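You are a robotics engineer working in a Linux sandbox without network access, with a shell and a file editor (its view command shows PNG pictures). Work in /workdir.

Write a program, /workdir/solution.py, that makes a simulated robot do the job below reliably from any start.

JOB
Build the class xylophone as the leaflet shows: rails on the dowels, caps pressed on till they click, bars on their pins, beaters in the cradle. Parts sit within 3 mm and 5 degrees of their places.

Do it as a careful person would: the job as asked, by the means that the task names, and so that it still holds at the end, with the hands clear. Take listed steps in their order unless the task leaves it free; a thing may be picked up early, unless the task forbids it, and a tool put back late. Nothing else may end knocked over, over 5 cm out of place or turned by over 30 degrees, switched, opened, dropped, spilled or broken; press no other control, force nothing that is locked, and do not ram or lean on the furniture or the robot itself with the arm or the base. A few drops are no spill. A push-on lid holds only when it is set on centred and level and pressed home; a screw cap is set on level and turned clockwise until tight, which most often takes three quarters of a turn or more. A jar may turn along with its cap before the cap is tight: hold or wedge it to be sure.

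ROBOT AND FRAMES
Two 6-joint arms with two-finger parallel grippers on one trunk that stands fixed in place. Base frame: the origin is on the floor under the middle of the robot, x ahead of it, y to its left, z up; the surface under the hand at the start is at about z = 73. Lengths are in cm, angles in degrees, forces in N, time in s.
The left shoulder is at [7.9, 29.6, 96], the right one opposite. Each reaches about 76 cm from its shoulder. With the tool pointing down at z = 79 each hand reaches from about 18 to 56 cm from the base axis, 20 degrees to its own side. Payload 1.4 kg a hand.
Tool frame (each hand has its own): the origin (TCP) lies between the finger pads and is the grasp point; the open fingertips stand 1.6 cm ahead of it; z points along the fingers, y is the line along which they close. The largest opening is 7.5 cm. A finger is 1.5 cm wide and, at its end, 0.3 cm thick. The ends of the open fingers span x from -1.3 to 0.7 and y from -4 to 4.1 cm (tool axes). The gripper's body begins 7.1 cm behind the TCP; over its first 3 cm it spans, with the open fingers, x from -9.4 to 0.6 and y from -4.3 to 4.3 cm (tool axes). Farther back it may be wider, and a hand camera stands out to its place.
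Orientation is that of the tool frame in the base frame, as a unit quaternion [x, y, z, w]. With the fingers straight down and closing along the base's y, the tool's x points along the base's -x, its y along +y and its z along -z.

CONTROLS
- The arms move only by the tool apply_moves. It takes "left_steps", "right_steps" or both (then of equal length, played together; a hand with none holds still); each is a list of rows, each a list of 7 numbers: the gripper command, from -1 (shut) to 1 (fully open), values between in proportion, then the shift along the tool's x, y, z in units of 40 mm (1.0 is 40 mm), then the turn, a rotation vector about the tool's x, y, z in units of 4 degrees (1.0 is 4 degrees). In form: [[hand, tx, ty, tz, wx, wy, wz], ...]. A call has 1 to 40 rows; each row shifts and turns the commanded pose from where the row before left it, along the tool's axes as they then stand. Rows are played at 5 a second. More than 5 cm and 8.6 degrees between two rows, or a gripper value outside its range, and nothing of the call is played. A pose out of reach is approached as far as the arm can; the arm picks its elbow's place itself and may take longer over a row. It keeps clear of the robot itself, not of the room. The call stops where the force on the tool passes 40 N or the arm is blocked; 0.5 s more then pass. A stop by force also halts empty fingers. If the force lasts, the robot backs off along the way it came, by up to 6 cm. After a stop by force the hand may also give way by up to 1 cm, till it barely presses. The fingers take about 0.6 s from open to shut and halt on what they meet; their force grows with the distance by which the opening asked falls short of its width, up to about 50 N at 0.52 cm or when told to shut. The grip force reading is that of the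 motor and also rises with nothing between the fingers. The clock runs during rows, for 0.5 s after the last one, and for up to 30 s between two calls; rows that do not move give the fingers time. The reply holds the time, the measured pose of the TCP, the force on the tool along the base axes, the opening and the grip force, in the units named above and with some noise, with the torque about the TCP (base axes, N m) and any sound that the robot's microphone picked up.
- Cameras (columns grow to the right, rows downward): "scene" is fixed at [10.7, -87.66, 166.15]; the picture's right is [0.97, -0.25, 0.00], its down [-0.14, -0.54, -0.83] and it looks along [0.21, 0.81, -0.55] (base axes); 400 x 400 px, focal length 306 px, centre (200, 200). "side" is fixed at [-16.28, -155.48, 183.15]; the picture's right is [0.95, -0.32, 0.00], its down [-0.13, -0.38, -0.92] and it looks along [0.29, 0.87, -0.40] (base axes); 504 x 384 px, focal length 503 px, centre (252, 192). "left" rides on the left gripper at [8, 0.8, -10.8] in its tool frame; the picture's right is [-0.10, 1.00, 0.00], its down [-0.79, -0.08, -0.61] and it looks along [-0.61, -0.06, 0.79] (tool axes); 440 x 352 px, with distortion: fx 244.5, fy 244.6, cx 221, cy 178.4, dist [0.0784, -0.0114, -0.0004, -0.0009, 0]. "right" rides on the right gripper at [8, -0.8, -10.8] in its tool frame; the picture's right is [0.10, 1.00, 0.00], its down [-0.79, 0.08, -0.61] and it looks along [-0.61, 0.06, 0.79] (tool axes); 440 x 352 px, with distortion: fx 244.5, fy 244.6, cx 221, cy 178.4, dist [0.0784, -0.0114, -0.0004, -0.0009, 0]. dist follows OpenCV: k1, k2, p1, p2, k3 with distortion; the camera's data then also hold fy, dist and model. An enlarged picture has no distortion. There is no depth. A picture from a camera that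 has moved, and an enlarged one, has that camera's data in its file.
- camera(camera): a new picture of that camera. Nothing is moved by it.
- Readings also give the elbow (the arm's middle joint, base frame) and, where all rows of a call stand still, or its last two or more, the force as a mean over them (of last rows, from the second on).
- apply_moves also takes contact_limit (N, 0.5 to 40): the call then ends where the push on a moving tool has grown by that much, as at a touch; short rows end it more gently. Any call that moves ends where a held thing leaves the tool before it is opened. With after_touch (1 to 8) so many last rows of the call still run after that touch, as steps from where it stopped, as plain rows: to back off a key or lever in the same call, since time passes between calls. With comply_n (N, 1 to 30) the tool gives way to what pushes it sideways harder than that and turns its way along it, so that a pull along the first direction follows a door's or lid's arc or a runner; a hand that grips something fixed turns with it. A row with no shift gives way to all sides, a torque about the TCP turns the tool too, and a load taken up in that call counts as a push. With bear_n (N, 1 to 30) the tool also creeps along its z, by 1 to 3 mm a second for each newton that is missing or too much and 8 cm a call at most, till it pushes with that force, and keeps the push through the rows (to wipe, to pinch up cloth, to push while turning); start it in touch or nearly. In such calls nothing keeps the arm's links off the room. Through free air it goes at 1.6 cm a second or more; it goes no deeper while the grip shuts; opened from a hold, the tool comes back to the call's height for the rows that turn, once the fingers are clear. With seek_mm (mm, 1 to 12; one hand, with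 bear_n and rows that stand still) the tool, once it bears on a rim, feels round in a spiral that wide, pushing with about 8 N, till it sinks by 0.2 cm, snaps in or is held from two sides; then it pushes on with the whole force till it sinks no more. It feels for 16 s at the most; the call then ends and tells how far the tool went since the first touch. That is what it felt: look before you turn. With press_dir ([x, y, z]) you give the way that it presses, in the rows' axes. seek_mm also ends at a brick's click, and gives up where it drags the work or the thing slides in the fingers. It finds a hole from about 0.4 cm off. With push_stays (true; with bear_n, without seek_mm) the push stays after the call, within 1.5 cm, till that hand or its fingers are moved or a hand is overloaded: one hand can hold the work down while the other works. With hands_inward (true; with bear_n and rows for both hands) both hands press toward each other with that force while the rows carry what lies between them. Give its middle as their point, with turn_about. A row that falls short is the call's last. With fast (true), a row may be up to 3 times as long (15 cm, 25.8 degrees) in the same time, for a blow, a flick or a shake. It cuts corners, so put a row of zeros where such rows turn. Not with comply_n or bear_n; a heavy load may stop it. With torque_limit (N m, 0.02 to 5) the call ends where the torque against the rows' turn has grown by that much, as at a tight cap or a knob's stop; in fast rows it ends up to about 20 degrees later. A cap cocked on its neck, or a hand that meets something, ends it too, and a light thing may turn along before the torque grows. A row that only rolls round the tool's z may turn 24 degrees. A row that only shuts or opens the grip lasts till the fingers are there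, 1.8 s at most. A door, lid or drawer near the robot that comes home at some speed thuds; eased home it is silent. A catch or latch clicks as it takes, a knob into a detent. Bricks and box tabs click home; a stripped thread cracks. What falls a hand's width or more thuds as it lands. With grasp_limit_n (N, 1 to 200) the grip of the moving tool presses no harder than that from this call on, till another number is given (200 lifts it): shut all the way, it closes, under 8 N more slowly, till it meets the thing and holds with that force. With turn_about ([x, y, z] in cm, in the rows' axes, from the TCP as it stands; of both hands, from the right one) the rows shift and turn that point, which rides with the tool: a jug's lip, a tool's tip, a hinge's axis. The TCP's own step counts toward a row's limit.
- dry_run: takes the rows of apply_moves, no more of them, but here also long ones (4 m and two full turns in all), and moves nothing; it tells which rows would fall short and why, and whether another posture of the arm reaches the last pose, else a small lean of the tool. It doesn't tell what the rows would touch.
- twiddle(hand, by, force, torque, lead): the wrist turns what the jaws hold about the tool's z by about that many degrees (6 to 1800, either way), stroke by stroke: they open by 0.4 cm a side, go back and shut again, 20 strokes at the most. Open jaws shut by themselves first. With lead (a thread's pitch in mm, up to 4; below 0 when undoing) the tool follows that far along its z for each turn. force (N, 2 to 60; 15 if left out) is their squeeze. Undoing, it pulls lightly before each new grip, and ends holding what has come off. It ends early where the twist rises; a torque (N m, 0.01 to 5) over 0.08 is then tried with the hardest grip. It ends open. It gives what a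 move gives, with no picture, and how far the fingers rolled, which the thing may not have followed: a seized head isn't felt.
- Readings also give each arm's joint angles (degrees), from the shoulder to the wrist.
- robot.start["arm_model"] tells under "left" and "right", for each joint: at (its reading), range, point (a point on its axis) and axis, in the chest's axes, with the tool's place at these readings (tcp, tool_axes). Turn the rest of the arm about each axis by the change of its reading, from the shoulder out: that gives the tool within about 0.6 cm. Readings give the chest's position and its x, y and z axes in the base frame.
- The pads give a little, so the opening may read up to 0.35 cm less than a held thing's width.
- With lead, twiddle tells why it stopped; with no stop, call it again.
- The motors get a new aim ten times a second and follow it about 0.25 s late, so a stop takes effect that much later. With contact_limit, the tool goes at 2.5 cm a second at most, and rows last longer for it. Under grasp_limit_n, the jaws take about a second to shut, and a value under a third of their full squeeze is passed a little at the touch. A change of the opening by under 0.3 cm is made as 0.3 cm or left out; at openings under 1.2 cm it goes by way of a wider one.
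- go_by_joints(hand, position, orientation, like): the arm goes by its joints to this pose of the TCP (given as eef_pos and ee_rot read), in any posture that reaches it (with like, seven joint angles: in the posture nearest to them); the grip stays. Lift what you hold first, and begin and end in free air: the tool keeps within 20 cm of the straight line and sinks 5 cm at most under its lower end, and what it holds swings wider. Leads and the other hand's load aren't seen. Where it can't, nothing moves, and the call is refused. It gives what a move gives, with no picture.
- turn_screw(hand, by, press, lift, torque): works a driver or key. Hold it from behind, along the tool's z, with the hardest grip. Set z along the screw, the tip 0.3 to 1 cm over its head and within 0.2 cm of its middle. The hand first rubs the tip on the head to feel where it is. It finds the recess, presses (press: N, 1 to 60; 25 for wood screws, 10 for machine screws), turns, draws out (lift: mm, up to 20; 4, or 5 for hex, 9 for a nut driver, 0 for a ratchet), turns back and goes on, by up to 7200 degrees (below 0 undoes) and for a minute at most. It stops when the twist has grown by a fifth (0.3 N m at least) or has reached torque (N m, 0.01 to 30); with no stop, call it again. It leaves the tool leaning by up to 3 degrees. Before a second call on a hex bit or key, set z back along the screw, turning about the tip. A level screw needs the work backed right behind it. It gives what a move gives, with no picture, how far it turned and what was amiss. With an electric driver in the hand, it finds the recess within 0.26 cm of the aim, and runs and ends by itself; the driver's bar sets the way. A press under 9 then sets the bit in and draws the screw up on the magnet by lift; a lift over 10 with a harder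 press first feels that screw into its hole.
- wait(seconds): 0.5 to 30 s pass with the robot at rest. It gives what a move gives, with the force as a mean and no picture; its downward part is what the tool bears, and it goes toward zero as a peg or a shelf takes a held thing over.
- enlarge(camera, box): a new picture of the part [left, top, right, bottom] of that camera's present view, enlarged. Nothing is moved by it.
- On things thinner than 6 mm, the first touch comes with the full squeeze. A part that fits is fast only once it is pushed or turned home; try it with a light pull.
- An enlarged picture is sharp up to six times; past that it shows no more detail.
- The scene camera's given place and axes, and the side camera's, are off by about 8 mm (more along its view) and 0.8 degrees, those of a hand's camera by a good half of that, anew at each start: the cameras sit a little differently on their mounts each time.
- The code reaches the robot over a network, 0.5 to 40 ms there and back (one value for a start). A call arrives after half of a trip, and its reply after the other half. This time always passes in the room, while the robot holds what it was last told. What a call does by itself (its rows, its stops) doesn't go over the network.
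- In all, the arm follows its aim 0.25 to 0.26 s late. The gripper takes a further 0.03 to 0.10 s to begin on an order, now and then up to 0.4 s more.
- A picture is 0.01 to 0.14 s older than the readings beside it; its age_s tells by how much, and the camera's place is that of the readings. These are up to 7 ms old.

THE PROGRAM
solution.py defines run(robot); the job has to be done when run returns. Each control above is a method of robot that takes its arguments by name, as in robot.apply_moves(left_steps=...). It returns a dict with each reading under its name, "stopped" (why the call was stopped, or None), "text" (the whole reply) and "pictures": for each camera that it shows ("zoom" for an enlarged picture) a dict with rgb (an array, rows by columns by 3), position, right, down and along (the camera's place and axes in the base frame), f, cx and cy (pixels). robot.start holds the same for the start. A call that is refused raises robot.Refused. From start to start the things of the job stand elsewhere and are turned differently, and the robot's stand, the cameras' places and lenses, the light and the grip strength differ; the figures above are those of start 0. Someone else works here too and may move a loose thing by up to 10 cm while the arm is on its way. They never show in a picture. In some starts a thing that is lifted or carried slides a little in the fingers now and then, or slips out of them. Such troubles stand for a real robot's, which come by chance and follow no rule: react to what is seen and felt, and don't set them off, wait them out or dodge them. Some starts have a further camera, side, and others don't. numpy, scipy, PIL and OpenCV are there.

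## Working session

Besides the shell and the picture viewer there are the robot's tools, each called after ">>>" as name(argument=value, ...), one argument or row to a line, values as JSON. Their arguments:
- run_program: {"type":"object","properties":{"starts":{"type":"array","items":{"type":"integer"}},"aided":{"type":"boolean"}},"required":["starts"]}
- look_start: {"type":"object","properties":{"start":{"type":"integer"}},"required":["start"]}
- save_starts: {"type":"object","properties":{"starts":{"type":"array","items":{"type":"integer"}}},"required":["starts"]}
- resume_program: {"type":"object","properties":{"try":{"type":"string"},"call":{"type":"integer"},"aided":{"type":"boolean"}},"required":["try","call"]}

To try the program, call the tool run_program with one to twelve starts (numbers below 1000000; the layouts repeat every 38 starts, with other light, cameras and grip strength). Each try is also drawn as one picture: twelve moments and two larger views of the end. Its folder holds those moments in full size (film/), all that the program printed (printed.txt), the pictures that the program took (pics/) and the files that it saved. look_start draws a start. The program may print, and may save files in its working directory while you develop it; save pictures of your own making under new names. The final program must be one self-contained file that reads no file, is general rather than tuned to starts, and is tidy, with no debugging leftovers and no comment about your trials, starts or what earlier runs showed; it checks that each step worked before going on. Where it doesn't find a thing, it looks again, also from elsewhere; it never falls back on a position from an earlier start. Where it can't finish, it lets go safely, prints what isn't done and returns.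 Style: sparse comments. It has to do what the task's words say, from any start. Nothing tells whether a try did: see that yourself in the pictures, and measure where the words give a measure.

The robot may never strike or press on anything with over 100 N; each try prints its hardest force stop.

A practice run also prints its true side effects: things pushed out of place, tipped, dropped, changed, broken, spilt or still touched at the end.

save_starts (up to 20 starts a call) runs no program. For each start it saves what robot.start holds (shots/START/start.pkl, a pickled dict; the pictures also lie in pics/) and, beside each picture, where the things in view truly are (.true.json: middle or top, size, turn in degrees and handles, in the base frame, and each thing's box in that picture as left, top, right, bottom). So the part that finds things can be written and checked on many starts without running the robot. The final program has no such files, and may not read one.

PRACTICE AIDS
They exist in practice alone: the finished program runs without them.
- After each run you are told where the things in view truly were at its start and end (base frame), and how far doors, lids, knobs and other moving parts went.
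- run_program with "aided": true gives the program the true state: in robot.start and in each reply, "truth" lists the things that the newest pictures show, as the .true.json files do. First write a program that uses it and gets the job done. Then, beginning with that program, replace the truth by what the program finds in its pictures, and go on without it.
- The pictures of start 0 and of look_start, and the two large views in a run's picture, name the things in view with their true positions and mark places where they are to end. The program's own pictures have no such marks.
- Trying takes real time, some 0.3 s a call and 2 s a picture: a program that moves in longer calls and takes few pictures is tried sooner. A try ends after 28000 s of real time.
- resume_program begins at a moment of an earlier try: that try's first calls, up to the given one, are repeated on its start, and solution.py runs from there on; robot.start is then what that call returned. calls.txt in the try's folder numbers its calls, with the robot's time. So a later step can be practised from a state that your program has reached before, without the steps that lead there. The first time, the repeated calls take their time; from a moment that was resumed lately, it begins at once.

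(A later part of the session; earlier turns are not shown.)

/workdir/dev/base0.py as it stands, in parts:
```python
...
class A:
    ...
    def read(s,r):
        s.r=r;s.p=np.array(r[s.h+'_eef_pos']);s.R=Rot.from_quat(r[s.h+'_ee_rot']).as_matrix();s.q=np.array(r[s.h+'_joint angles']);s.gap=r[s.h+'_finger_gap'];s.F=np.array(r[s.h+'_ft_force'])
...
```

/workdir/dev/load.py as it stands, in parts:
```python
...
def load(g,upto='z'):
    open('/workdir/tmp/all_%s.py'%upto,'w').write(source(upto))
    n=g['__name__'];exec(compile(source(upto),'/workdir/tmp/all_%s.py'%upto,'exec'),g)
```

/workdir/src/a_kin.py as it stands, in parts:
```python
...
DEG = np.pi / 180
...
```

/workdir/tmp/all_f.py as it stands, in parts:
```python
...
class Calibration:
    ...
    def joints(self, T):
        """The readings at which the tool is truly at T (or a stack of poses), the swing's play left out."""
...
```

View /workdir/runs/039_start533/film.png

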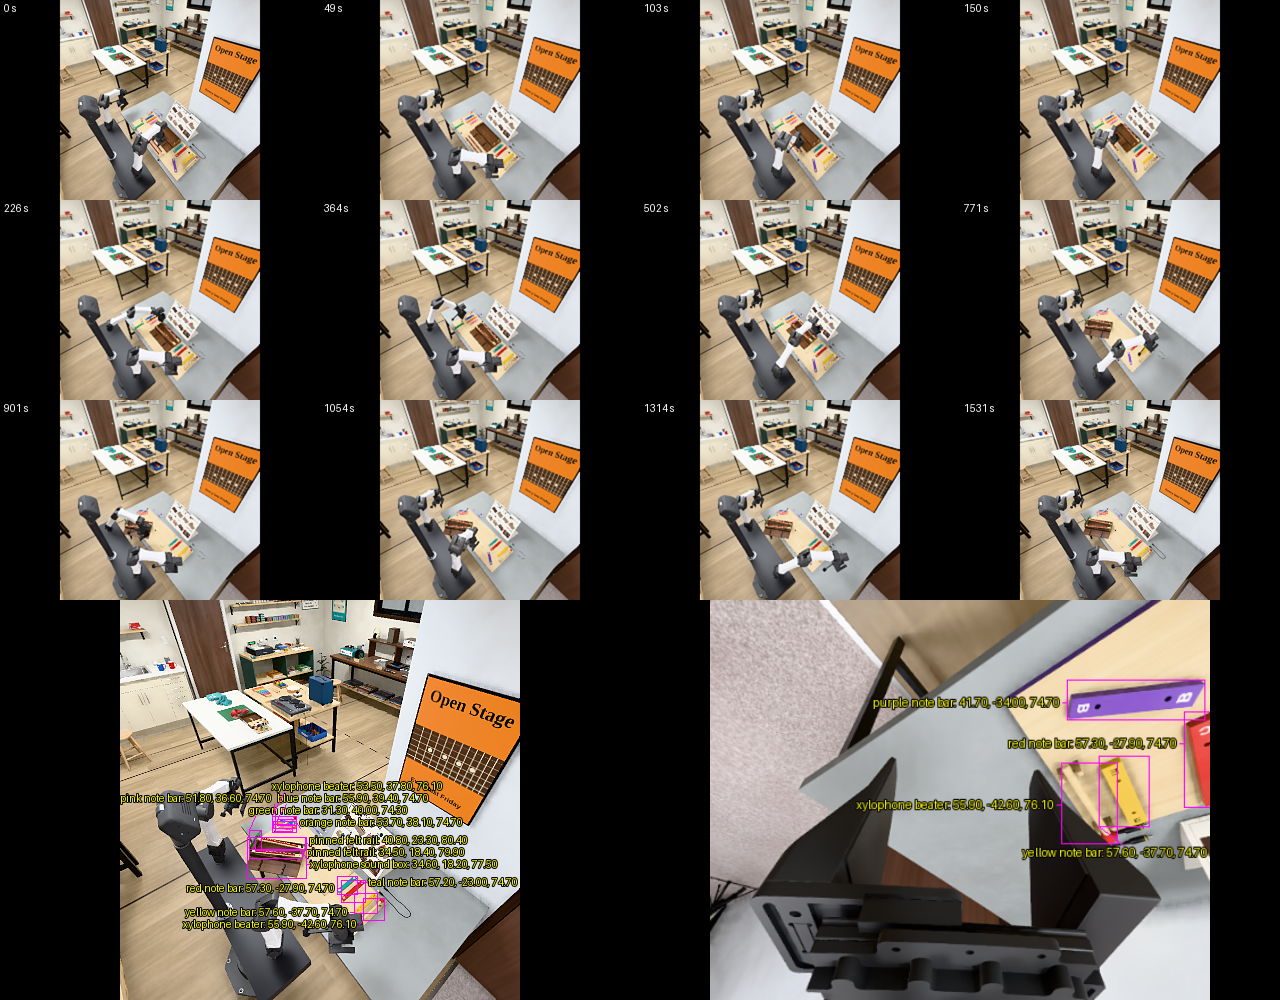

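```bash
cd /workdir && awk -F'[][ ]' '$2>=148 && $2<=316' runs/039_start589/log.txt | cut -c1-170 | grep -v "missing"
```

```text
[148 173]   reg r OK 0.77/499 [ 0.02 -0.06 -0.06] [ 0.    0.1  -0.05] sd [0.02 0.03 0.03]
[148 173]   see lying rail 1 [0.85]  [-0.01 -0.05  0.  ] [0.13 0.02 0.07] box [ 0.21 -0.05  4.  ] tilt 0.1 
[148 173] PICK cap left at [43.76 28.17 74.23] up [ 0. -0.  1.] pitch 42 yaw -14 cost 5.7 open 1.6+1.5 to [59.23  8.7  79.35] up [0. 0. 1.] cpu 13
[150 192]   fingers 3.06 -> 3.03
[155 198]   reg l OK 0.74/241 [-0.98  0.22  0.37] [ 0.26 -0.36  0.17] sd [0.05 0.02 0.04]
[155 198]   see lying cap 1 [0.91]  [-0.19  0.25  0.02] [ 0.06  0.   -0.  ] box [-6.42 35.41  0.04] tilt 0.1 
[157 202]      step z 77.31 [-0.03  0.08 -0.1 ] [-0.08  0.49  0.07] F [-2.  1.  4.] | aim [ 0.09  1.54 -0.33 -1.26  0.59 -0.51] went [-0.13  1.03 -0.05 -0.85  0.07 -0.18]
[158 202]      step z 76.94 [-0.08  0.04  0.03] [-0.21  0.77  0.05] F [-2. -0.  2.] | aim [ 0.09  1.39 -0.33 -1.2   0.62 -0.1 ] went [-0.06  0.65 -0.07 -0.33  0.13 -0.09]
[159 203]      step z 76.58 [-0.05  0.04  0.04] [-0.26  0.72  0.07] F [-3.  0.  3.] | aim [ 0.09  1.5  -0.33 -1.52  0.17 -0.1 ] went [ 0.05  0.74  0.02 -0.82  0.01 -0.04]
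[160 204]      step z 76.14 [-0.02  0.04  0.01] [-0.27  0.69  0.07] F [1. 0. 0.] | aim [ 0.09  1.59 -0.33 -1.59  0.17 -0.1 ] went [-0.02  0.87 -0.01 -0.89  0.   -0.01]
[164 206]   reg l OK 0.65/120 [ 0.02  0.08 -0.01] [0.05 0.02 0.05] sd [0.05 0.02 0.02]
[164 206]   see lying cap 1 [0.89]  [-0.02  0.02 -0.02] [ 0.02  0.01 -0.  ] box [-6.44 35.43  0.02] tilt 0.1 
[165 207]   fingers 0.00 -> 1.50
[166 209] PUT cap [ 9.23 15.7   5.15]
[171 217]   reg l OK 0.76/395 [-0.76  0.05  0.17] [ 0.06 -0.8   0.35] sd [0.05 0.03 0.04]
[171 217]   see held cap 1 [1.0] [ 0.02 -0.   -0.01] [0.07 0.08 0.  ] box [ 8.68 15.33  8.89] tilt 1.2
[172 218]      step z 83.54 [-0.26  0.26 -1.04] [ 0.44  1.28 -0.17] F [-10.   4.  -1.] | aim [ 1.19  4.15 -6.67  3.59  0.82  0.68] went [ 0.91  4.14 -6.17  4.35  0.42  0.
[173 219]      step z 83.88 [ 0.31 -0.15  0.64] [-0.7   0.2  -0.34] F [-3.  1.  2.] | aim [ 0.08  1.78 -2.3   0.03  0.78 -0.7 ] went [-0.11  0.79 -1.62 -0.71  0.57 -0.34]
[174 220]      step z 82.60 [-0.18  0.07 -0.6 ] [-0.03  2.01 -0.2 ] F [ 0. -1.  0.] | aim [ 0.08  1.16 -0.3   0.98 -0.52 -0.51] went [ 0.05  0.88  0.2   0.83 -0.07 -0.1 ]
[177 221]   reg l OK 0.77/559 [-1.08  0.45 -0.05] [0.21 0.34 0.12] sd [0.02 0.02 0.02]
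[177 221]   see held cap 1 [1.0] [ 0.01 -0.01 -0.01] [ 0.09  0.14 -0.  ] box [ 7.93 16.18  6.41] tilt 2.4
[177 221] TROUBLE the cap has slid in the fingers
[178 222]   fingers 0.00 -> 1.50
[178 222] SET cap [-8. 21.  0.]
[183 231]   reg l OK 0.79/601 [ 0.4  -0.19  0.14] [0.   0.11 0.05] sd [0.03 0.02 0.02]
[183 231]   see held cap 1 [0.71, 0.71, 0.67] [ 0. -0.  0.] [-0.02 -0.03  0.  ] box [-7.13 20.55  3.97] tilt 1.1
[185 234]      step z 76.88 [ 0.01  0.02 -0.04] [-0.4   0.25 -0.13] F [-2. -0.  1.] | aim [ 0.08  1.36  0.   -1.25  1.04  0.37] went [ 0.04  0.87 -0.04 -0.64  0.82  0.16]
[186 235]      step z 76.49 [ 0.14 -0.05  0.04] [-0.75  0.02  0.16] F [-3.  1.  3.] | aim [ 0.08  1.34  0.   -1.34  0.09 -0.48] went [-0.02  0.87 -0.   -1.26 -0.04 -0.38]
[187 236]      step z 76.28 [ 0.32 -0.09  0.26] [-0.86 -0.48  0.17] F [ 0. -0.  2.] | aim [ 0.08  1.28  0.   -0.89  0.09  0.47] went [-0.04  0.57  0.02 -1.09 -0.08  0.06]
[188 236]      step z 76.16 [ 0.12 -0.04  0.14] [-0.89 -0.4   0.05] F [ 3. -2.  0.] | aim [ 0.08  0.17  0.81 -0.3   0.46  0.41] went [-0.01 -0.03  0.49 -0.39  0.13  0.05]
[189 237]   fingers 2.00 -> 2.01
[190 240] PICK cap left at [33.93 24.86 74.19] up [ 0. -0.  1.] pitch 42 yaw -51 cost 5.7 open 1.6+1.5 to [59.23  8.7  79.35] up [0. 0. 1.] cpu 14
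[192 258]   fingers 3.06 -> 3.09
[196 259]   reg l OK 0.76/160 [-0.03  0.16 -0.15] [ 0.45  0.44 -0.03] sd [0.03 0.03 0.06]
[196 259]   see lying cap 1 [1.0]  [-0.08  0.19  0.12] [ 0.02  0.01 -0.  ] box [-16.14  32.05   0.11] tilt 0.1 
[198 262]      step z 77.61 [-0.   -0.02 -0.04] [0.38 0.   0.02] F [-0.  2. -1.] | aim [-0.09  1.32  0.   -1.11 -0.66  0.47] went [-0.03  0.82 -0.   -0.53 -0.3   0.22]
[199 263]      step z 77.34 [ 0.16 -0.05  0.08] [ 0.36 -0.22  0.03] F [-1.  0.  2.] | aim [-0.09  1.37  0.   -1.34 -0.12  0.03] went [-0.04  0.83 -0.11 -0.96 -0.03 -0.05]
[200 263]      step z 76.99 [ 0.02 -0.02  0.04] [ 0.55  0.03 -0.26] F [-1.  0.  3.] | aim [-0.09  1.03  0.   -0.23 -0.12  0.36] went [ 0.14  0.65  0.04 -0.22  0.01  0.4 ]
[201 264]      step z 76.59 [-0.06 -0.03 -0.  ] [0.47 0.54 0.04] F [-3.  1.  2.] | aim [-0.09  1.39  0.   -1.35 -0.12 -0.64] went [-0.18  0.9  -0.07 -0.51 -0.08 -0.4 ]
[202 265]      step z 76.37 [ 0.2  -0.08  0.17] [ 0.35 -0.2  -0.04] F [0. 1. 1.] | aim [-0.09  1.42  0.   -1.65 -0.12  0.25] went [ 0.1   0.83  0.06 -1.61  0.09  0.04]
[203 266]      step z 76.02 [ 0.06  0.02 -0.18] [0.65 0.33 0.07] F [-2. -0.  2.] | aim [-0.09  1.07  0.   -0.23 -0.51 -0.  ] went [-0.02  0.62 -0.09  0.06 -0.28  0.05]
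[206 267]   reg l OK 0.76/132 [-0.11 -0.05  0.03] [ 0.02  0.17 -0.03] sd [0.03 0.05 0.04]
[206 267]   see lying cap 1 [1.0]  [-0.08  0.04  0.03] [ 0.06  0.01 -0.  ] box [-16.22  32.09   0.14] tilt 0.1 
[207 268]   fingers 0.00 -> 1.50
[208 270] PUT cap [ 9.23 15.7   5.15]
[213 279]   reg l OK 0.78/325 [-0.68  0.16  0.06] [-0.11 -0.91  0.02] sd [0.05 0.03 0.03]
[213 279]   see held cap 1 [1.0] [0.02 0.   0.05] [-0.06 -0.06 -0.  ] box [ 8.81 15.56  8.85] tilt 1.9
[214 280]      step z 82.75 [-0.34  0.17 -1.52] [1.39 1.61 0.09] F [-9.  4. -2.] | aim [-0.09  4.62 -8.16  4.82 -1.18  0.34] went [-0.04  5.9  -9.08  6.66 -0.82  0.17]
[219 283]   reg l OK 0.83/494 [-1.02  0.42 -0.12] [-0.02  0.34 -0.21] sd [0.03 0.02 0.02]
[219 283]   see held cap 1 [0.65, 0.86, 0.68] [ 0.01 -0.    0.  ] [0.02 0.1  0.  ] box [ 8.28 16.1   6.78] tilt 1.6
[219 283] TROUBLE the cap has slid in the fingers
[220 285]   fingers 0.00 -> 1.50
[220 285] SET cap [-8. 24.  0.]
[225 293]   reg l OK 0.79/261 [ 0.19 -0.22 -0.05] [-0.18  0.18  0.48] sd [0.03 0.03 0.03]
[225 293]   see held cap 1 [0.7, 0.75, 0.74] [ 0.  0. -0.] [-0.04  0.15  0.  ] box [-7.54 23.64  3.92] tilt 1.7
[227 296]      step z 77.31 [ 0.17 -0.01  0.34] [-0.27  0.03  0.09] F [ 0. -1.  2.] | aim [ 0.08  0.94  0.04 -0.28  0.52  0.  ] went [-0.12  0.07  0.05 -0.05 -0.03 -0.07]
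[228 297]      step z 77.20 [ 0.13 -0.11  0.28] [-0.53  0.27 -0.14] F [ 2. -1.  1.] | aim [ 0.08  0.84  0.04 -0.28  0.55  0.  ] went [ 0.12  0.13 -0.05  0.    0.42  0.01]
[229 298]      step z 76.98 [ 0.08 -0.01  0.14] [-0.19  0.46 -0.05] F [ 1. -0.  0.] | aim [ 0.08  0.82  0.04 -0.28 -0.51  0.  ] went [ 0.    0.34 -0.06  0.02 -0.22  0.05]
[230 298]      step z 76.66 [-0.03  0.03  0.08] [-0.15  0.76  0.05] F [-4.  2.  2.] | aim [ 0.08  0.99  0.04 -0.9  -0.1  -0.42] went [-0.    0.46 -0.01 -0.08  0.04 -0.15]
[231 299]      step z 76.41 [0.04 0.01 0.2 ] [-0.18  0.61  0.06] F [-1. -0.  1.] | aim [ 0.08  1.13  0.04 -1.32 -0.1  -0.14] went [-0.04  0.47  0.   -0.63 -0.05  0.01]
[232 300]      step z 76.29 [ 0.06 -0.02  0.21] [-0.25  0.56  0.04] F [-1.  1.  2.] | aim [ 0.08  0.89  0.04 -0.95 -0.1  -0.14] went [-0.    0.22 -0.   -0.29  0.05 -0.  ]
[233 301]      step z 75.82 [0.   0.04 0.07] [-0.13  0.8   0.06] F [-1. -1.  2.] | aim [ 0.08  1.22  0.04 -1.17 -0.1  -0.14] went [ 0.06  0.75 -0.04 -0.43  0.   -0.01]
[234 302]   fingers 2.00 -> 1.97
[235 304] PICK cap left at [42.  14.  74.2] up [0. 0. 1.] pitch 42 yaw -105 cost 5.7 open 1.6+1.5 to [59.23  8.7  79.35] up [0. 0. 1.] cpu 14
[237 326]   fingers 3.06 -> 3.09
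[241 328]   reg l OK 0.71/338 [-0.08  0.08  0.07] [ 0.   -0.2  -0.36] sd [0.03 0.03 0.03]
[241 328]   see lying cap 1 [0.86]  [0.32 0.04 0.09] [0.03 0.03 0.  ] box [-7.68 21.04  0.09] tilt 0.0 
[243 331]      step z 77.90 [ 0.1  -0.09 -0.16] [ 0.32 -0.45 -0.13] F [-2.  1.  0.] | aim [-0.09  1.2  -0.22 -0.28 -0.65 -0.64] went [-0.    0.69 -0.08  0.05 -0.17 -0.02]
[244 332]      step z 77.85 [ 0.12 -0.09  0.39] [ 0.31 -0.53 -0.13] F [-2. -1.  1.] | aim [-0.09  0.8  -0.22 -0.28 -0.57 -0.55] went [ 0.01  0.01  0.08 -0.17 -0.01  0.  ]
[245 332]      step z 77.32 [ 0.04 -0.07  0.08] [ 0.38 -0.17 -0.13] F [-8.  2.  2.] | aim [-0.09  1.33 -0.22 -0.85 -0.62 -0.65] went [ 0.05  0.75 -0.12 -0.25  0.02  0.01]
[246 333]      step z 76.92 [-0.04 -0.05 -0.02] [0.51 0.33 0.16] F [-4.  2.  0.] | aim [-0.09  1.02 -0.22 -0.82 -0.7  -0.71] went [ 0.05  0.54 -0.07 -0.21 -0.   -0.39]
[247 334]      step z 76.60 [ 0.09 -0.03  0.05] [ 0.59 -0.08 -0.02] F [-6.  1.  0.] | aim [-0.09  0.96 -0.22 -0.98 -0.76  0.42] went [-0.04  0.38 -0.01 -0.59 -0.18  0.23]
[248 334]      step z 76.41 [ 0.22 -0.08  0.24] [ 0.54 -0.39  0.02] F [-2.  1.  2.] | aim [-0.09  1.09 -0.22 -0.74 -0.27 -0.05] went [-0.1   0.22  0.02 -0.61 -0.02 -0.08]
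[249 335]      step z 76.00 [ 0.13 -0.06 -0.17] [ 0.59 -0.08  0.04] F [-4.  0.  2.] | aim [-0.09  1.28 -0.22 -0.19 -0.27 -0.05] went [ 0.01  0.54 -0.02 -0.22  0.02 -0.02]
[252 336]   reg l OK 0.79/202 [-0.08 -0.09 -0.  ] [-0.11 -0.01 -0.11] sd [0.03 0.05 0.02]
[252 336]   see lying cap 1 [0.8]  [-0.    0.04 -0.05] [ 0.02 -0.01 -0.  ] box [-7.68 21.08  0.04] tilt 0.1 
[253 338]   fingers 0.00 -> 1.46
[254 339] PUT cap [ 9.23 15.7   5.15]
[259 348]   reg l OK 0.79/374 [-0.63  0.25 -0.03] [-0.11 -0.62 -0.46] sd [0.05 0.03 0.03]
[259 348]   see held cap 1 [0.94] [ 0.02 -0.   -0.02] [0.06 0.43 0.  ] box [ 8.57 15.68  8.14] tilt 0.1
[260 349]      step z 82.92 [-0.25  0.15 -0.78] [0.97 0.55 0.42] F [-12.   6.   0.] | aim [-0.09  2.8  -3.23 -0.19 -1.52 -0.59] went [-0.03  2.97 -3.49  1.34 -1.1  -0.24]
[264 351]   reg l OK 0.81/423 [-0.29  0.09 -0.02] [ 0.06  0.04 -0.08] sd [0.04 0.02 0.02]
[264 351]   see held cap 1 [0.73, 0.75, 0.75] [0.01 0.   0.  ] [0.02 0.01 0.  ] box [ 9.21 15.72  7.57] tilt 0.9
[265 353]      step z 83.12 [-0.07 -0.03 -0.08] [ 0.55 -0.25  0.04] F [-12.   5.   1.] | aim [-0.09  1.25 -0.91 -0.19  0.43  0.37] went [ 0.12  1.02 -1.28  0.71  0.24  0.
[266 353]      step z 82.95 [-0.03  0.04  0.18] [ 0.66 -0.51  0.26] F [-4.  1.  0.] | aim [-0.09  0.98 -0.14 -0.78 -0.65 -0.03] went [-0.05 -0.37  1.26 -1.1  -0.3  -0.01]
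[267 354]      step z 82.68 [-0.01  0.02  0.15] [ 0.68 -0.47  0.2 ] F [-13.   7.   0.] | aim [-0.09  1.04 -0.14 -0.79  0.52  0.3 ] went [-0.1   0.31 -0.04 -0.24  0.04  0.
[268 355]      step z 82.94 [ 0.15 -0.17  0.74] [ 0.02 -1.19 -0.01] F [ 3. -2.  1.] | aim [-0.09  1.1  -0.14 -0.76  0.48 -0.03] went [ 0.06 -0.74  1.37 -1.58  0.38 -0.05]
[269 356]      step z 82.61 [ 0.09 -0.08  0.08] [ 0.26 -1.07  0.05] F [ 3. -1.  2.] | aim [-0.09  1.25 -0.14 -0.19 -0.76  0.29] went [ 0.01 -0.07  0.8  -0.54 -0.17  0.09]
[270 356]      step z 82.17 [-0.03 -0.02  0.01] [ 0.41 -0.64  0.14] F [-4.  3.  1.] | aim [-0.09  1.04 -0.14 -0.19 -0.22 -0.03] went [-0.06  0.34  0.09  0.04 -0.04 -0.1 ]
[271 357]      step z 82.02 [-0.03 -0.02  0.31] [ 0.47 -0.52  0.11] F [-5.  3.  1.] | aim [-0.09  1.33 -0.93 -0.19 -0.22  0.3 ] went [-0.03  0.28 -0.29  0.13  0.02  0.03]
[272 358]      step z 82.03 [-0.03 -0.02  0.32] [ 0.46 -0.53  0.11] F [-5.  1.  2.] | aim [-0.09  1.12 -0.8  -0.19 -0.22  0.28] went [-0.01 -0.01 -0.    0.   -0.   -0.  ]
[273 358]      step z 82.03 [-0.03 -0.03  0.32] [ 0.46 -0.53  0.11] F [-5.  2.  1.] | aim [-0.09  1.12 -0.8  -0.19 -0.22  0.28] went [-0.    0.03 -0.06  0.03 -0.    0.  ]
[274 360]      bear [-0. -0. -3.] [58.3   8.94 81.98] F [-2.24  1.23  1.95] gap 1.46 
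[275 362]      bear [-0. -0. -6.] [58.11  9.05 81.84] F [-3.98  1.96  5.21] gap 1.46 
[277 364]      step z 83.57 [-0.06 -0.11  0.76] [ 0.22 -0.61 -0.07] F [-6.  2.  0.] | aim [ 0.08  2.44 -2.69 -0.02  0.47  0.32] went [-0.03  0.82 -1.68 -0.02  0.46  0.02]
[278 365]      step z 83.06 [-0.04 -0.02  0.07] [ 0.48 -0.47  0.17] F [-10.   4.  -0.] | aim [ 0.08  1.6  -1.1  -0.02 -0.86  0.  ] went [-0.07  0.59 -0.13 -0.22 -0.3  -0.
[279 365]      step z 82.89 [ 0.05 -0.06  0.08] [ 0.52 -0.51  0.09] F [-6.  2. -0.] | aim [ 0.08  1.25 -0.98 -0.02 -0.27  0.39] went [-0.01  0.58 -0.77  0.16  0.01  0.1 ]
[283 367]   reg l OK 0.80/407 [-0.16  0.07  0.03] [-0.05 -0.1  -0.05] sd [0.04 0.02 0.02]
[283 367]   see held cap 1 [0.76, 0.71, 0.74] [ 0.02 -0.01 -0.01] [0.08 0.13 0.  ] box [ 9.25 15.66  6.93] tilt 0.8
[284 368]      step z 82.95 [ 0.05 -0.06  0.42] [ 0.48 -0.63  0.02] F [-0.  0.  1.] | aim [ 0.08  1.31 -0.81 -0.02 -0.27  0.02] went [-0.    0.23 -0.47  0.2  -0.01  0.02]
[285 369]      step z 82.07 [-0.23  0.07 -0.48] [0.97 0.48 0.01] F [-9.  4.  0.] | aim [ 0.08  1.1  -0.22 -0.02 -0.27  0.02] went [ 0.01  1.04 -0.69  0.87  0.    0.01]
[286 370]      step z 82.27 [ 0.06 -0.04  0.55] [ 0.67 -0.29  0.05] F [-5.  2.  1.] | aim [ 0.08  1.79 -1.83 -0.02 -0.27  0.02] went [-0.01  0.04 -0.12 -0.76 -0.06 -0.  ]
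[287 371]      step z 82.18 [ 0.05 -0.04  0.46] [ 0.7  -0.18  0.06] F [ 1. -1.  1.] | aim [ 0.08  1.38 -0.77 -0.02 -0.27  0.02] went [-0.01  0.23 -0.33  0.21  0.01 -0.02]
[288 372]      step z 82.18 [ 0.05 -0.04  0.46] [ 0.7  -0.18  0.06] F [ 0. -0.  2.] | aim [ 0.08  1.27 -0.73 -0.02 -0.27  0.02] went [0. 0. 0. 0. 0. 0.]
[289 372]      step z 82.17 [ 0.04 -0.04  0.45] [ 0.7  -0.17  0.06] F [ 1. -0.  1.] | aim [ 0.08  1.27 -0.73 -0.02 -0.27  0.02] went [ 0.    0.01  0.   -0.01  0.   -0.  ]
[290 374]      bear [-0. -0. -3.] [58.49  8.89 81.94] F [-4.63  2.29  2.1 ] gap 1.46 
[291 375]    REPLY {'heard': 'snap'}
[291 375]      bear [-0. -0. -6.] [58.37  8.94 81.13] F [ 0.76 -0.55  4.91] gap 1.46 CLICK
[292 376]      step z 79.51 [-0.84  0.34 -1.66] [2.07 3.17 0.05] F [10. -5. -1.] | aim [ 0.08  1.13 -1.32 -0.02 -0.27  0.02] went [ 0.12  2.64 -2.93  2.98  0.09 -0.07]
[296 378]   reg l OK 0.71/418 [-0.3   0.06 -0.09] [-0.21 -0.55 -0.04] sd [0.02 0.02 0.02]
[296 378]   see held cap 1 [0.52, 0.8, 0.64] [-0.08  0.01 -0.21] [-0.78 -1.17 -0.02] box [ 9.23 15.58  4.93] tilt 2.0
[296 378] TROUBLE the cap has slid in the fingers
[297 380]   fingers 0.00 -> 1.46
[297 380] SET cap [-8. 21.  0.]
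[302 389]   reg l FAIL 0.11/85 [0. 0. 0.] [0. 0. 0.] sd [0.17 0.15 0.11]
[302 389]   see held cap 1 [0.85] [ 0.06 -0.06  0.29] [ 0.08  0.   -0.  ] box [-8.41 21.28  6.  ] tilt 0.6
[304 393]      step z 81.77 [ 1.79 -0.78  0.49] [-1.13 -3.63  0.  ] F [ 3. -3. -7.] | aim [-1.05 -2.73 -0.22  9.96 -1.53  0.41] went [-0.96 -1.12 -0.91  5.52 -1.29  0.2 ]
[305 394]      step z 81.79 [ 1.73 -0.73  0.42] [-0.48 -3.05 -0.15] F [ 4. -3. -6.] | aim [-0.09 -1.61 -0.22  6.06 -0.73  0.42] went [-0.08  0.05 -0.76  1.58 -0.25  0.34]
[306 395]   fingers 1.96 -> 1.97
[307 397] PICK cap left at [42.  17.  74.2] up [0. 0. 1.] pitch 48 yaw -60 cost 7.1 open 1.6+1.5 to [59.23  8.7  79.35] up [0. 0. 1.] cpu 14
[309 414]   fingers 3.06 -> 3.06
[313 415]   reg l FAIL 0.27/120 [0. 0. 0.] [0. 0. 0.] sd [0.18 0.15 0.11]
[315 415]   see lying cap 0 [0.14]  [0. 0. 0.] [0. 0. 0.] box [-8. 24.  0.] tilt 0.0 
[315 415] LOSE cap
[315 415] TROUBLE the cap isn't where it was
[316 418]   fingers 3.56 -> 3.57
```

```bash
cd /workdir && grep "reg l" runs/039_start589/log.txt | head -22 | cut -c1-120; python3 - <<'EOF'
import numpy as np,pickle
exec(open('src/a_kin.py').read())
np.set_printoptions(precision=2,suppress=True,linewidth=200)
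J=np.loadtxt('runs/039_start589/joints.txt')
for r in J[(J[:,1]>0)&(((J[:,0]>=167)&(J[:,0]<=178))|((J[:,0]>=284)&(J[:,0]<=297)))]:
    print(int(r[0]),'%.1f'%r[2],'aim',r[10:16]/DEG,'q',r[16:22]/DEG,'j3 %.1f'%r[30],'eef',r[35:38])
f=open('runs/039_start589/snaps.pkl','rb');S=[]
while True:
    try:S.append(pickle.load(f))
    except Exception: break
for s in S:
    if s['side']>0 and s['call']<300:
        x=s['cal'][0];print(s['call'],'off',x[:6]/DEG,'sag',x[6:10]/DEG,'base',x[10:13],x[13:16]/DEG,'hand',x[16:19],x[19:22]/DEG)
EOF
```

```text
[13 11]   reg l OK 0.91/271 [-4.53  2.11  0.63] [-3.74 -5.12 -1.3 ] sd [0.06 0.08 0.09]
[18 16]   reg l OK 0.97/153 [-0.08  0.18 -0.47] [0.19 0.27 0.23] sd [0.07 0.08 0.11]
[24 28]   reg l OK 0.94/118 [-0.17  0.43 -0.11] [ 0.7  -0.08 -0.11] sd [0.09 0.11 0.08]
[30 40]   reg l OK 0.92/137 [-0.13  0.22 -0.2 ] [-0.05 -0.16 -0.06] sd [0.07 0.09 0.06]
[155 198]   reg l OK 0.74/241 [-0.98  0.22  0.37] [ 0.26 -0.36  0.17] sd [0.05 0.02 0.04]
[164 206]   reg l OK 0.65/120 [ 0.02  0.08 -0.01] [0.05 0.02 0.05] sd [0.05 0.02 0.02]
[171 217]   reg l OK 0.76/395 [-0.76  0.05  0.17] [ 0.06 -0.8   0.35] sd [0.05 0.03 0.04]
[177 221]   reg l OK 0.77/559 [-1.08  0.45 -0.05] [0.21 0.34 0.12] sd [0.02 0.02 0.02]
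[183 231]   reg l OK 0.79/601 [ 0.4  -0.19  0.14] [0.   0.11 0.05] sd [0.03 0.02 0.02]
[196 259]   reg l OK 0.76/160 [-0.03  0.16 -0.15] [ 0.45  0.44 -0.03] sd [0.03 0.03 0.06]
[206 267]   reg l OK 0.76/132 [-0.11 -0.05  0.03] [ 0.02  0.17 -0.03] sd [0.03 0.05 0.04]
[213 279]   reg l OK 0.78/325 [-0.68  0.16  0.06] [-0.11 -0.91  0.02] sd [0.05 0.03 0.03]
[219 283]   reg l OK 0.83/494 [-1.02  0.42 -0.12] [-0.02  0.34 -0.21] sd [0.03 0.02 0.02]
[225 293]   reg l OK 0.79/261 [ 0.19 -0.22 -0.05] [-0.18  0.18  0.48] sd [0.03 0.03 0.03]
[241 328]   reg l OK 0.71/338 [-0.08  0.08  0.07] [ 0.   -0.2  -0.36] sd [0.03 0.03 0.03]
[252 336]   reg l OK 0.79/202 [-0.08 -0.09 -0.  ] [-0.11 -0.01 -0.11] sd [0.03 0.05 0.02]
[259 348]   reg l OK 0.79/374 [-0.63  0.25 -0.03] [-0.11 -0.62 -0.46] sd [0.05 0.03 0.03]
[264 351]   reg l OK 0.81/423 [-0.29  0.09 -0.02] [ 0.06  0.04 -0.08] sd [0.04 0.02 0.02]
[283 367]   reg l OK 0.80/407 [-0.16  0.07  0.03] [-0.05 -0.1  -0.05] sd [0.04 0.02 0.02]
[296 378]   reg l OK 0.71/418 [-0.3   0.06 -0.09] [-0.21 -0.55 -0.04] sd [0.02 0.02 0.02]
[302 389]   reg l FAIL 0.11/85 [0. 0. 0.] [0. 0. 0.] sd [0.17 0.15 0.11]
[313 415]   reg l FAIL 0.27/120 [0. 0. 0.] [0. 0. 0.] sd [0.18 0.15 0.11]
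167 215.4 aim [-22.07  68.53 -53.02  38.61   6.93   4.77] q [-21.97  68.19 -53.94  38.85   6.62   4.3 ] j3 0.0 eef [63.47  5.1  83.8 ]
168 216.1 aim [-22.07  68.53 -53.02  38.61   6.93   4.77] q [-21.95  68.09 -53.74  38.75   6.64   4.3 ] j3 0.0 eef [63.46  5.12 83.8 ]
169 217.1 aim [-22.07  68.53 -53.02  38.61   6.93   4.77] q [-21.94  68.1  -53.73  38.74   6.64   4.31] j3 0.0 eef [63.46  5.13 83.78]
172 218.3 aim [-20.74  72.31 -60.5   42.24   7.52   4.93] q [-21.01  72.29 -60.    42.99   7.12   4.76] j3 0.0 eef [63.63  6.04 82.49]
173 219.2 aim [-20.93  74.07 -62.3   43.02   7.9    4.06] q [-21.12  73.08 -61.61  42.28   7.69   4.42] j3 0.0 eef [64.15  5.51 82.8 ]
174 219.9 aim [-21.04  74.25 -61.91  43.26   7.18   3.91] q [-21.07  73.97 -61.41  43.11   7.62   4.32] j3 0.0 eef [63.61  5.79 81.59]
175 221.0 aim [-21.04  74.25 -61.91  43.26   7.18   3.91] q [-21.07  73.96 -61.41  43.12   7.62   4.32] j3 0.0 eef [63.61  5.79 81.6 ]
178 222.3 aim [-21.04  74.25 -61.91  43.26   7.18   3.91] q [-21.07  73.96 -61.41  43.12   7.62   4.32] j3 0.0 eef [63.61  5.79 81.6 ]
284 368.5 aim [-23.92  73.53 -58.02  37.76  -6.53  -7.81] q [-24.01  72.45 -57.68  37.98  -6.27  -7.81] j3 0.0 eef [64.45  5.3  81.77]
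285 369.2 aim [-23.93  73.55 -57.9   37.96  -6.54  -7.79] q [-24.    73.49 -58.37  38.85  -6.26  -7.8 ] j3 0.0 eef [64.15  5.45 80.93]
286 370.1 aim [-23.91  75.29 -60.19  38.83  -6.54  -7.79] q [-24.    73.54 -58.49  38.09  -6.32  -7.81] j3 0.0 eef [64.46  5.32 81.1 ]
287 370.8 aim [-23.92  74.92 -59.26  38.06  -6.6   -7.79] q [-24.01  73.77 -58.82  38.3   -6.31  -7.83] j3 0.0 eef [64.44  5.31 81.02]
288 371.5 aim [-23.93  75.04 -59.55  38.28  -6.58  -7.81] q [-24.01  73.77 -58.82  38.3   -6.31  -7.83] j3 0.0 eef [64.44  5.31 81.02]
289 372.2 aim [-23.93  75.04 -59.55  38.28  -6.58  -7.81] q [-24.01  73.78 -58.82  38.29  -6.31  -7.83] j3 0.0 eef [64.44  5.31 81.01]
290 373.8 aim [-24.02  75.17 -58.13  39.12  -6.39  -7.91] q [-24.1   73.69 -58.27  38.15  -6.32  -7.76] j3 0.0 eef [64.28  5.29 80.79]
291 375.3 aim [-24.1   76.4  -56.82  39.89  -6.31  -7.84] q [-24.13  74.58 -58.53  38.15  -6.31  -7.81] j3 0.0 eef [64.14  5.31 80.  ]
292 376.1 aim [-24.04  75.71 -59.85  38.13  -6.59  -7.79] q [-24.    77.22 -61.47  41.13  -6.22  -7.88] j3 0.0 eef [63.5   5.71 78.48]
293 377.1 aim [-24.04  75.71 -59.85  38.13  -6.59  -7.79] q [-24.05  76.53 -62.3   39.09  -6.27  -7.92] j3 0.0 eef [64.7   5.13 80.09]
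294 378.2 aim [-24.04  75.71 -59.85  38.13  -6.59  -7.79] q [-24.05  76.53 -62.27  39.02  -6.28  -7.91] j3 0.0 eef [64.71  5.13 80.09]
297 379.5 aim [-24.04  75.71 -59.85  38.13  -6.59  -7.79] q [-24.06  76.51 -62.19  38.91  -6.33  -7.89] j3 0.0 eef [64.73  5.13 80.08]
13 off [0. 0. 0. 0. 0. 0.] sag [0.03 0.08 0.33 0.2 ] base [0. 0. 0.] [0. 0. 0.] hand [0. 0. 0.] [0. 0. 0.]
18 off [-0.87 -1.9  -0.59 -2.44 -0.2   0.07] sag [0.01 0.07 0.33 0.2 ] base [-4.89  2.93 -0.49] [-0.57 -0.92 -0.38] hand [0.01 0.   0.01] [ 0.1  -0.14 -0.  ]
24 off [-0.79 -0.9  -1.55 -3.02  0.59 -0.03] sag [0.08 0.04 0.29 0.2 ] base [-5.22  3.91 -0.26] [ 0.23 -1.22 -0.34] hand [0.02 0.   0.01] [ 0.16 -0.16 -0.  ]
30 off [-0.46 -0.42 -1.46 -4.73 -0.1   0.61] sag [0.03 0.04 0.24 0.22] base [-6.34  4.2  -0.36] [ 0.57 -0.16 -0.13] hand [0.04 0.02 0.01] [ 0.07  0.32 -0.01]
155 off [-0.19  0.15 -2.27 -4.42  0.08  0.98] sag [0.03 0.04 0.25 0.22] base [-6.57  4.18 -0.4 ] [ 0.4  -0.15 -0.05] hand [0.06 0.02 0.  ] [-0.11  0.07  0.01]
164 off [-0.02 -0.68  0.   -7.1   0.43  1.13] sag [0.06 0.14 0.47 0.26] base [-6.6   4.24  0.28] [ 0.55 -0.09  0.02] hand [ 0.03 -0.03 -0.13] [-0.44  0.01  0.08]
171 off [ 0.01 -0.68 -0.02 -7.05  0.44  1.14] sag [0.06 0.13 0.47 0.26] base [-6.61  4.24  0.24] [ 0.59 -0.07  0.01] hand [ 0.03 -0.03 -0.13] [-0.42  0.02  0.08]
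177 off [ 0.02 -0.65 -0.05 -7.06  0.42  1.14] sag [0.06 0.13 0.47 0.27] base [-6.71  4.25  0.25] [ 0.58 -0.08  0.03] hand [ 0.03 -0.04 -0.13] [-0.43  0.02  0.09]
183 off [ 0.01 -0.64 -0.04 -7.01  0.42  1.14] sag [0.06 0.13 0.47 0.27] base [-6.89  4.31  0.25] [ 0.58 -0.09  0.06] hand [ 0.03 -0.04 -0.13] [-0.43  0.03  0.09]
196 off [ 0.07 -0.67 -0.23 -6.93  0.47  1.13] sag [0.07 0.13 0.48 0.26] base [-6.58  4.13  0.34] [ 0.63 -0.01  0.05] hand [ 0.02 -0.03 -0.13] [-0.43  0.03  0.08]
206 off [-0.13 -0.59 -0.06 -6.9  -0.19  0.85] sag [0.05 0.1  0.33 0.36] base [-6.63  4.22  0.23] [ 0.63  0.11 -0.08] hand [ 0.03 -0.06 -0.17] [-0.07  0.14  0.11]
213 off [-0.1  -0.57  0.32 -7.   -0.17  0.89] sag [0.06 0.05 0.29 0.36] base [-6.66  4.17  0.31] [ 0.66  0.16 -0.11] hand [ 0.03 -0.04 -0.15] [-0.08  0.13  0.08]
219 off [-0.1  -0.54  0.27 -7.   -0.18  0.89] sag [0.06 0.05 0.29 0.36] base [-6.73  4.19  0.31] [ 0.66  0.16 -0.1 ] hand [ 0.02 -0.04 -0.15] [-0.07  0.12  0.08]
225 off [-0.12 -0.52  0.28 -6.97 -0.15  0.9 ] sag [0.05 0.05 0.29 0.36] base [-6.89  4.27  0.32] [ 0.66  0.15 -0.09] hand [ 0.02 -0.04 -0.15] [-0.06  0.12  0.08]
241 off [ 0.02 -0.35  0.21 -6.99  0.06  0.9 ] sag [0.05 0.04 0.29 0.36] base [-6.67  3.97  0.32] [0.62 0.13 0.24] hand [ 0.04 -0.04 -0.17] [-0.15  0.21  0.09]
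252 off [-0.1  -0.41  0.05 -6.87 -0.03  0.95] sag [0.05 0.06 0.31 0.32] base [-6.66  4.1   0.32] [0.49 0.09 0.24] hand [ 0.05 -0.11 -0.18] [-0.15  0.3   0.17]
259 off [-0.15 -0.3  -0.01 -6.92 -0.06  0.99] sag [0.05 0.06 0.31 0.29] base [-6.7   4.12  0.37] [0.44 0.15 0.26] hand [ 0.04 -0.11 -0.17] [-0.16  0.27  0.17]
264 off [-0.15 -0.27 -0.05 -6.91 -0.05  1.01] sag [0.04 0.06 0.31 0.29] base [-6.77  4.15  0.36] [0.44 0.14 0.26] hand [ 0.04 -0.1  -0.17] [-0.16  0.27  0.17]
283 off [-0.2   0.14 -0.67 -6.74  0.05  1.21] sag [0.04 0.06 0.3  0.31] base [-7.49  4.48  0.33] [0.51 0.1  0.28] hand [ 0.02 -0.07 -0.19] [-0.1   0.23  0.14]
296 off [-0.22  0.21 -0.78 -6.76  0.08  1.24] sag [0.04 0.06 0.29 0.32] base [-7.69  4.58  0.31] [0.52 0.09 0.28] hand [ 0.02 -0.06 -0.19] [-0.09  0.21  0.13]
```

```bash
cd /workdir && python3 - <<'EOF'
import cv2,numpy as np,glob
fs=[glob.glob('runs/039_start589/v%04d_held*'%c)[0] for c in (171,177,264)]
cv2.imwrite('tmp/a.png',cv2.resize(np.vstack([cv2.imread(f) for f in fs]),None,fx=1.4,fy=1.4,interpolation=cv2.INTER_CUBIC))
EOF
```

```text
(no output)
```

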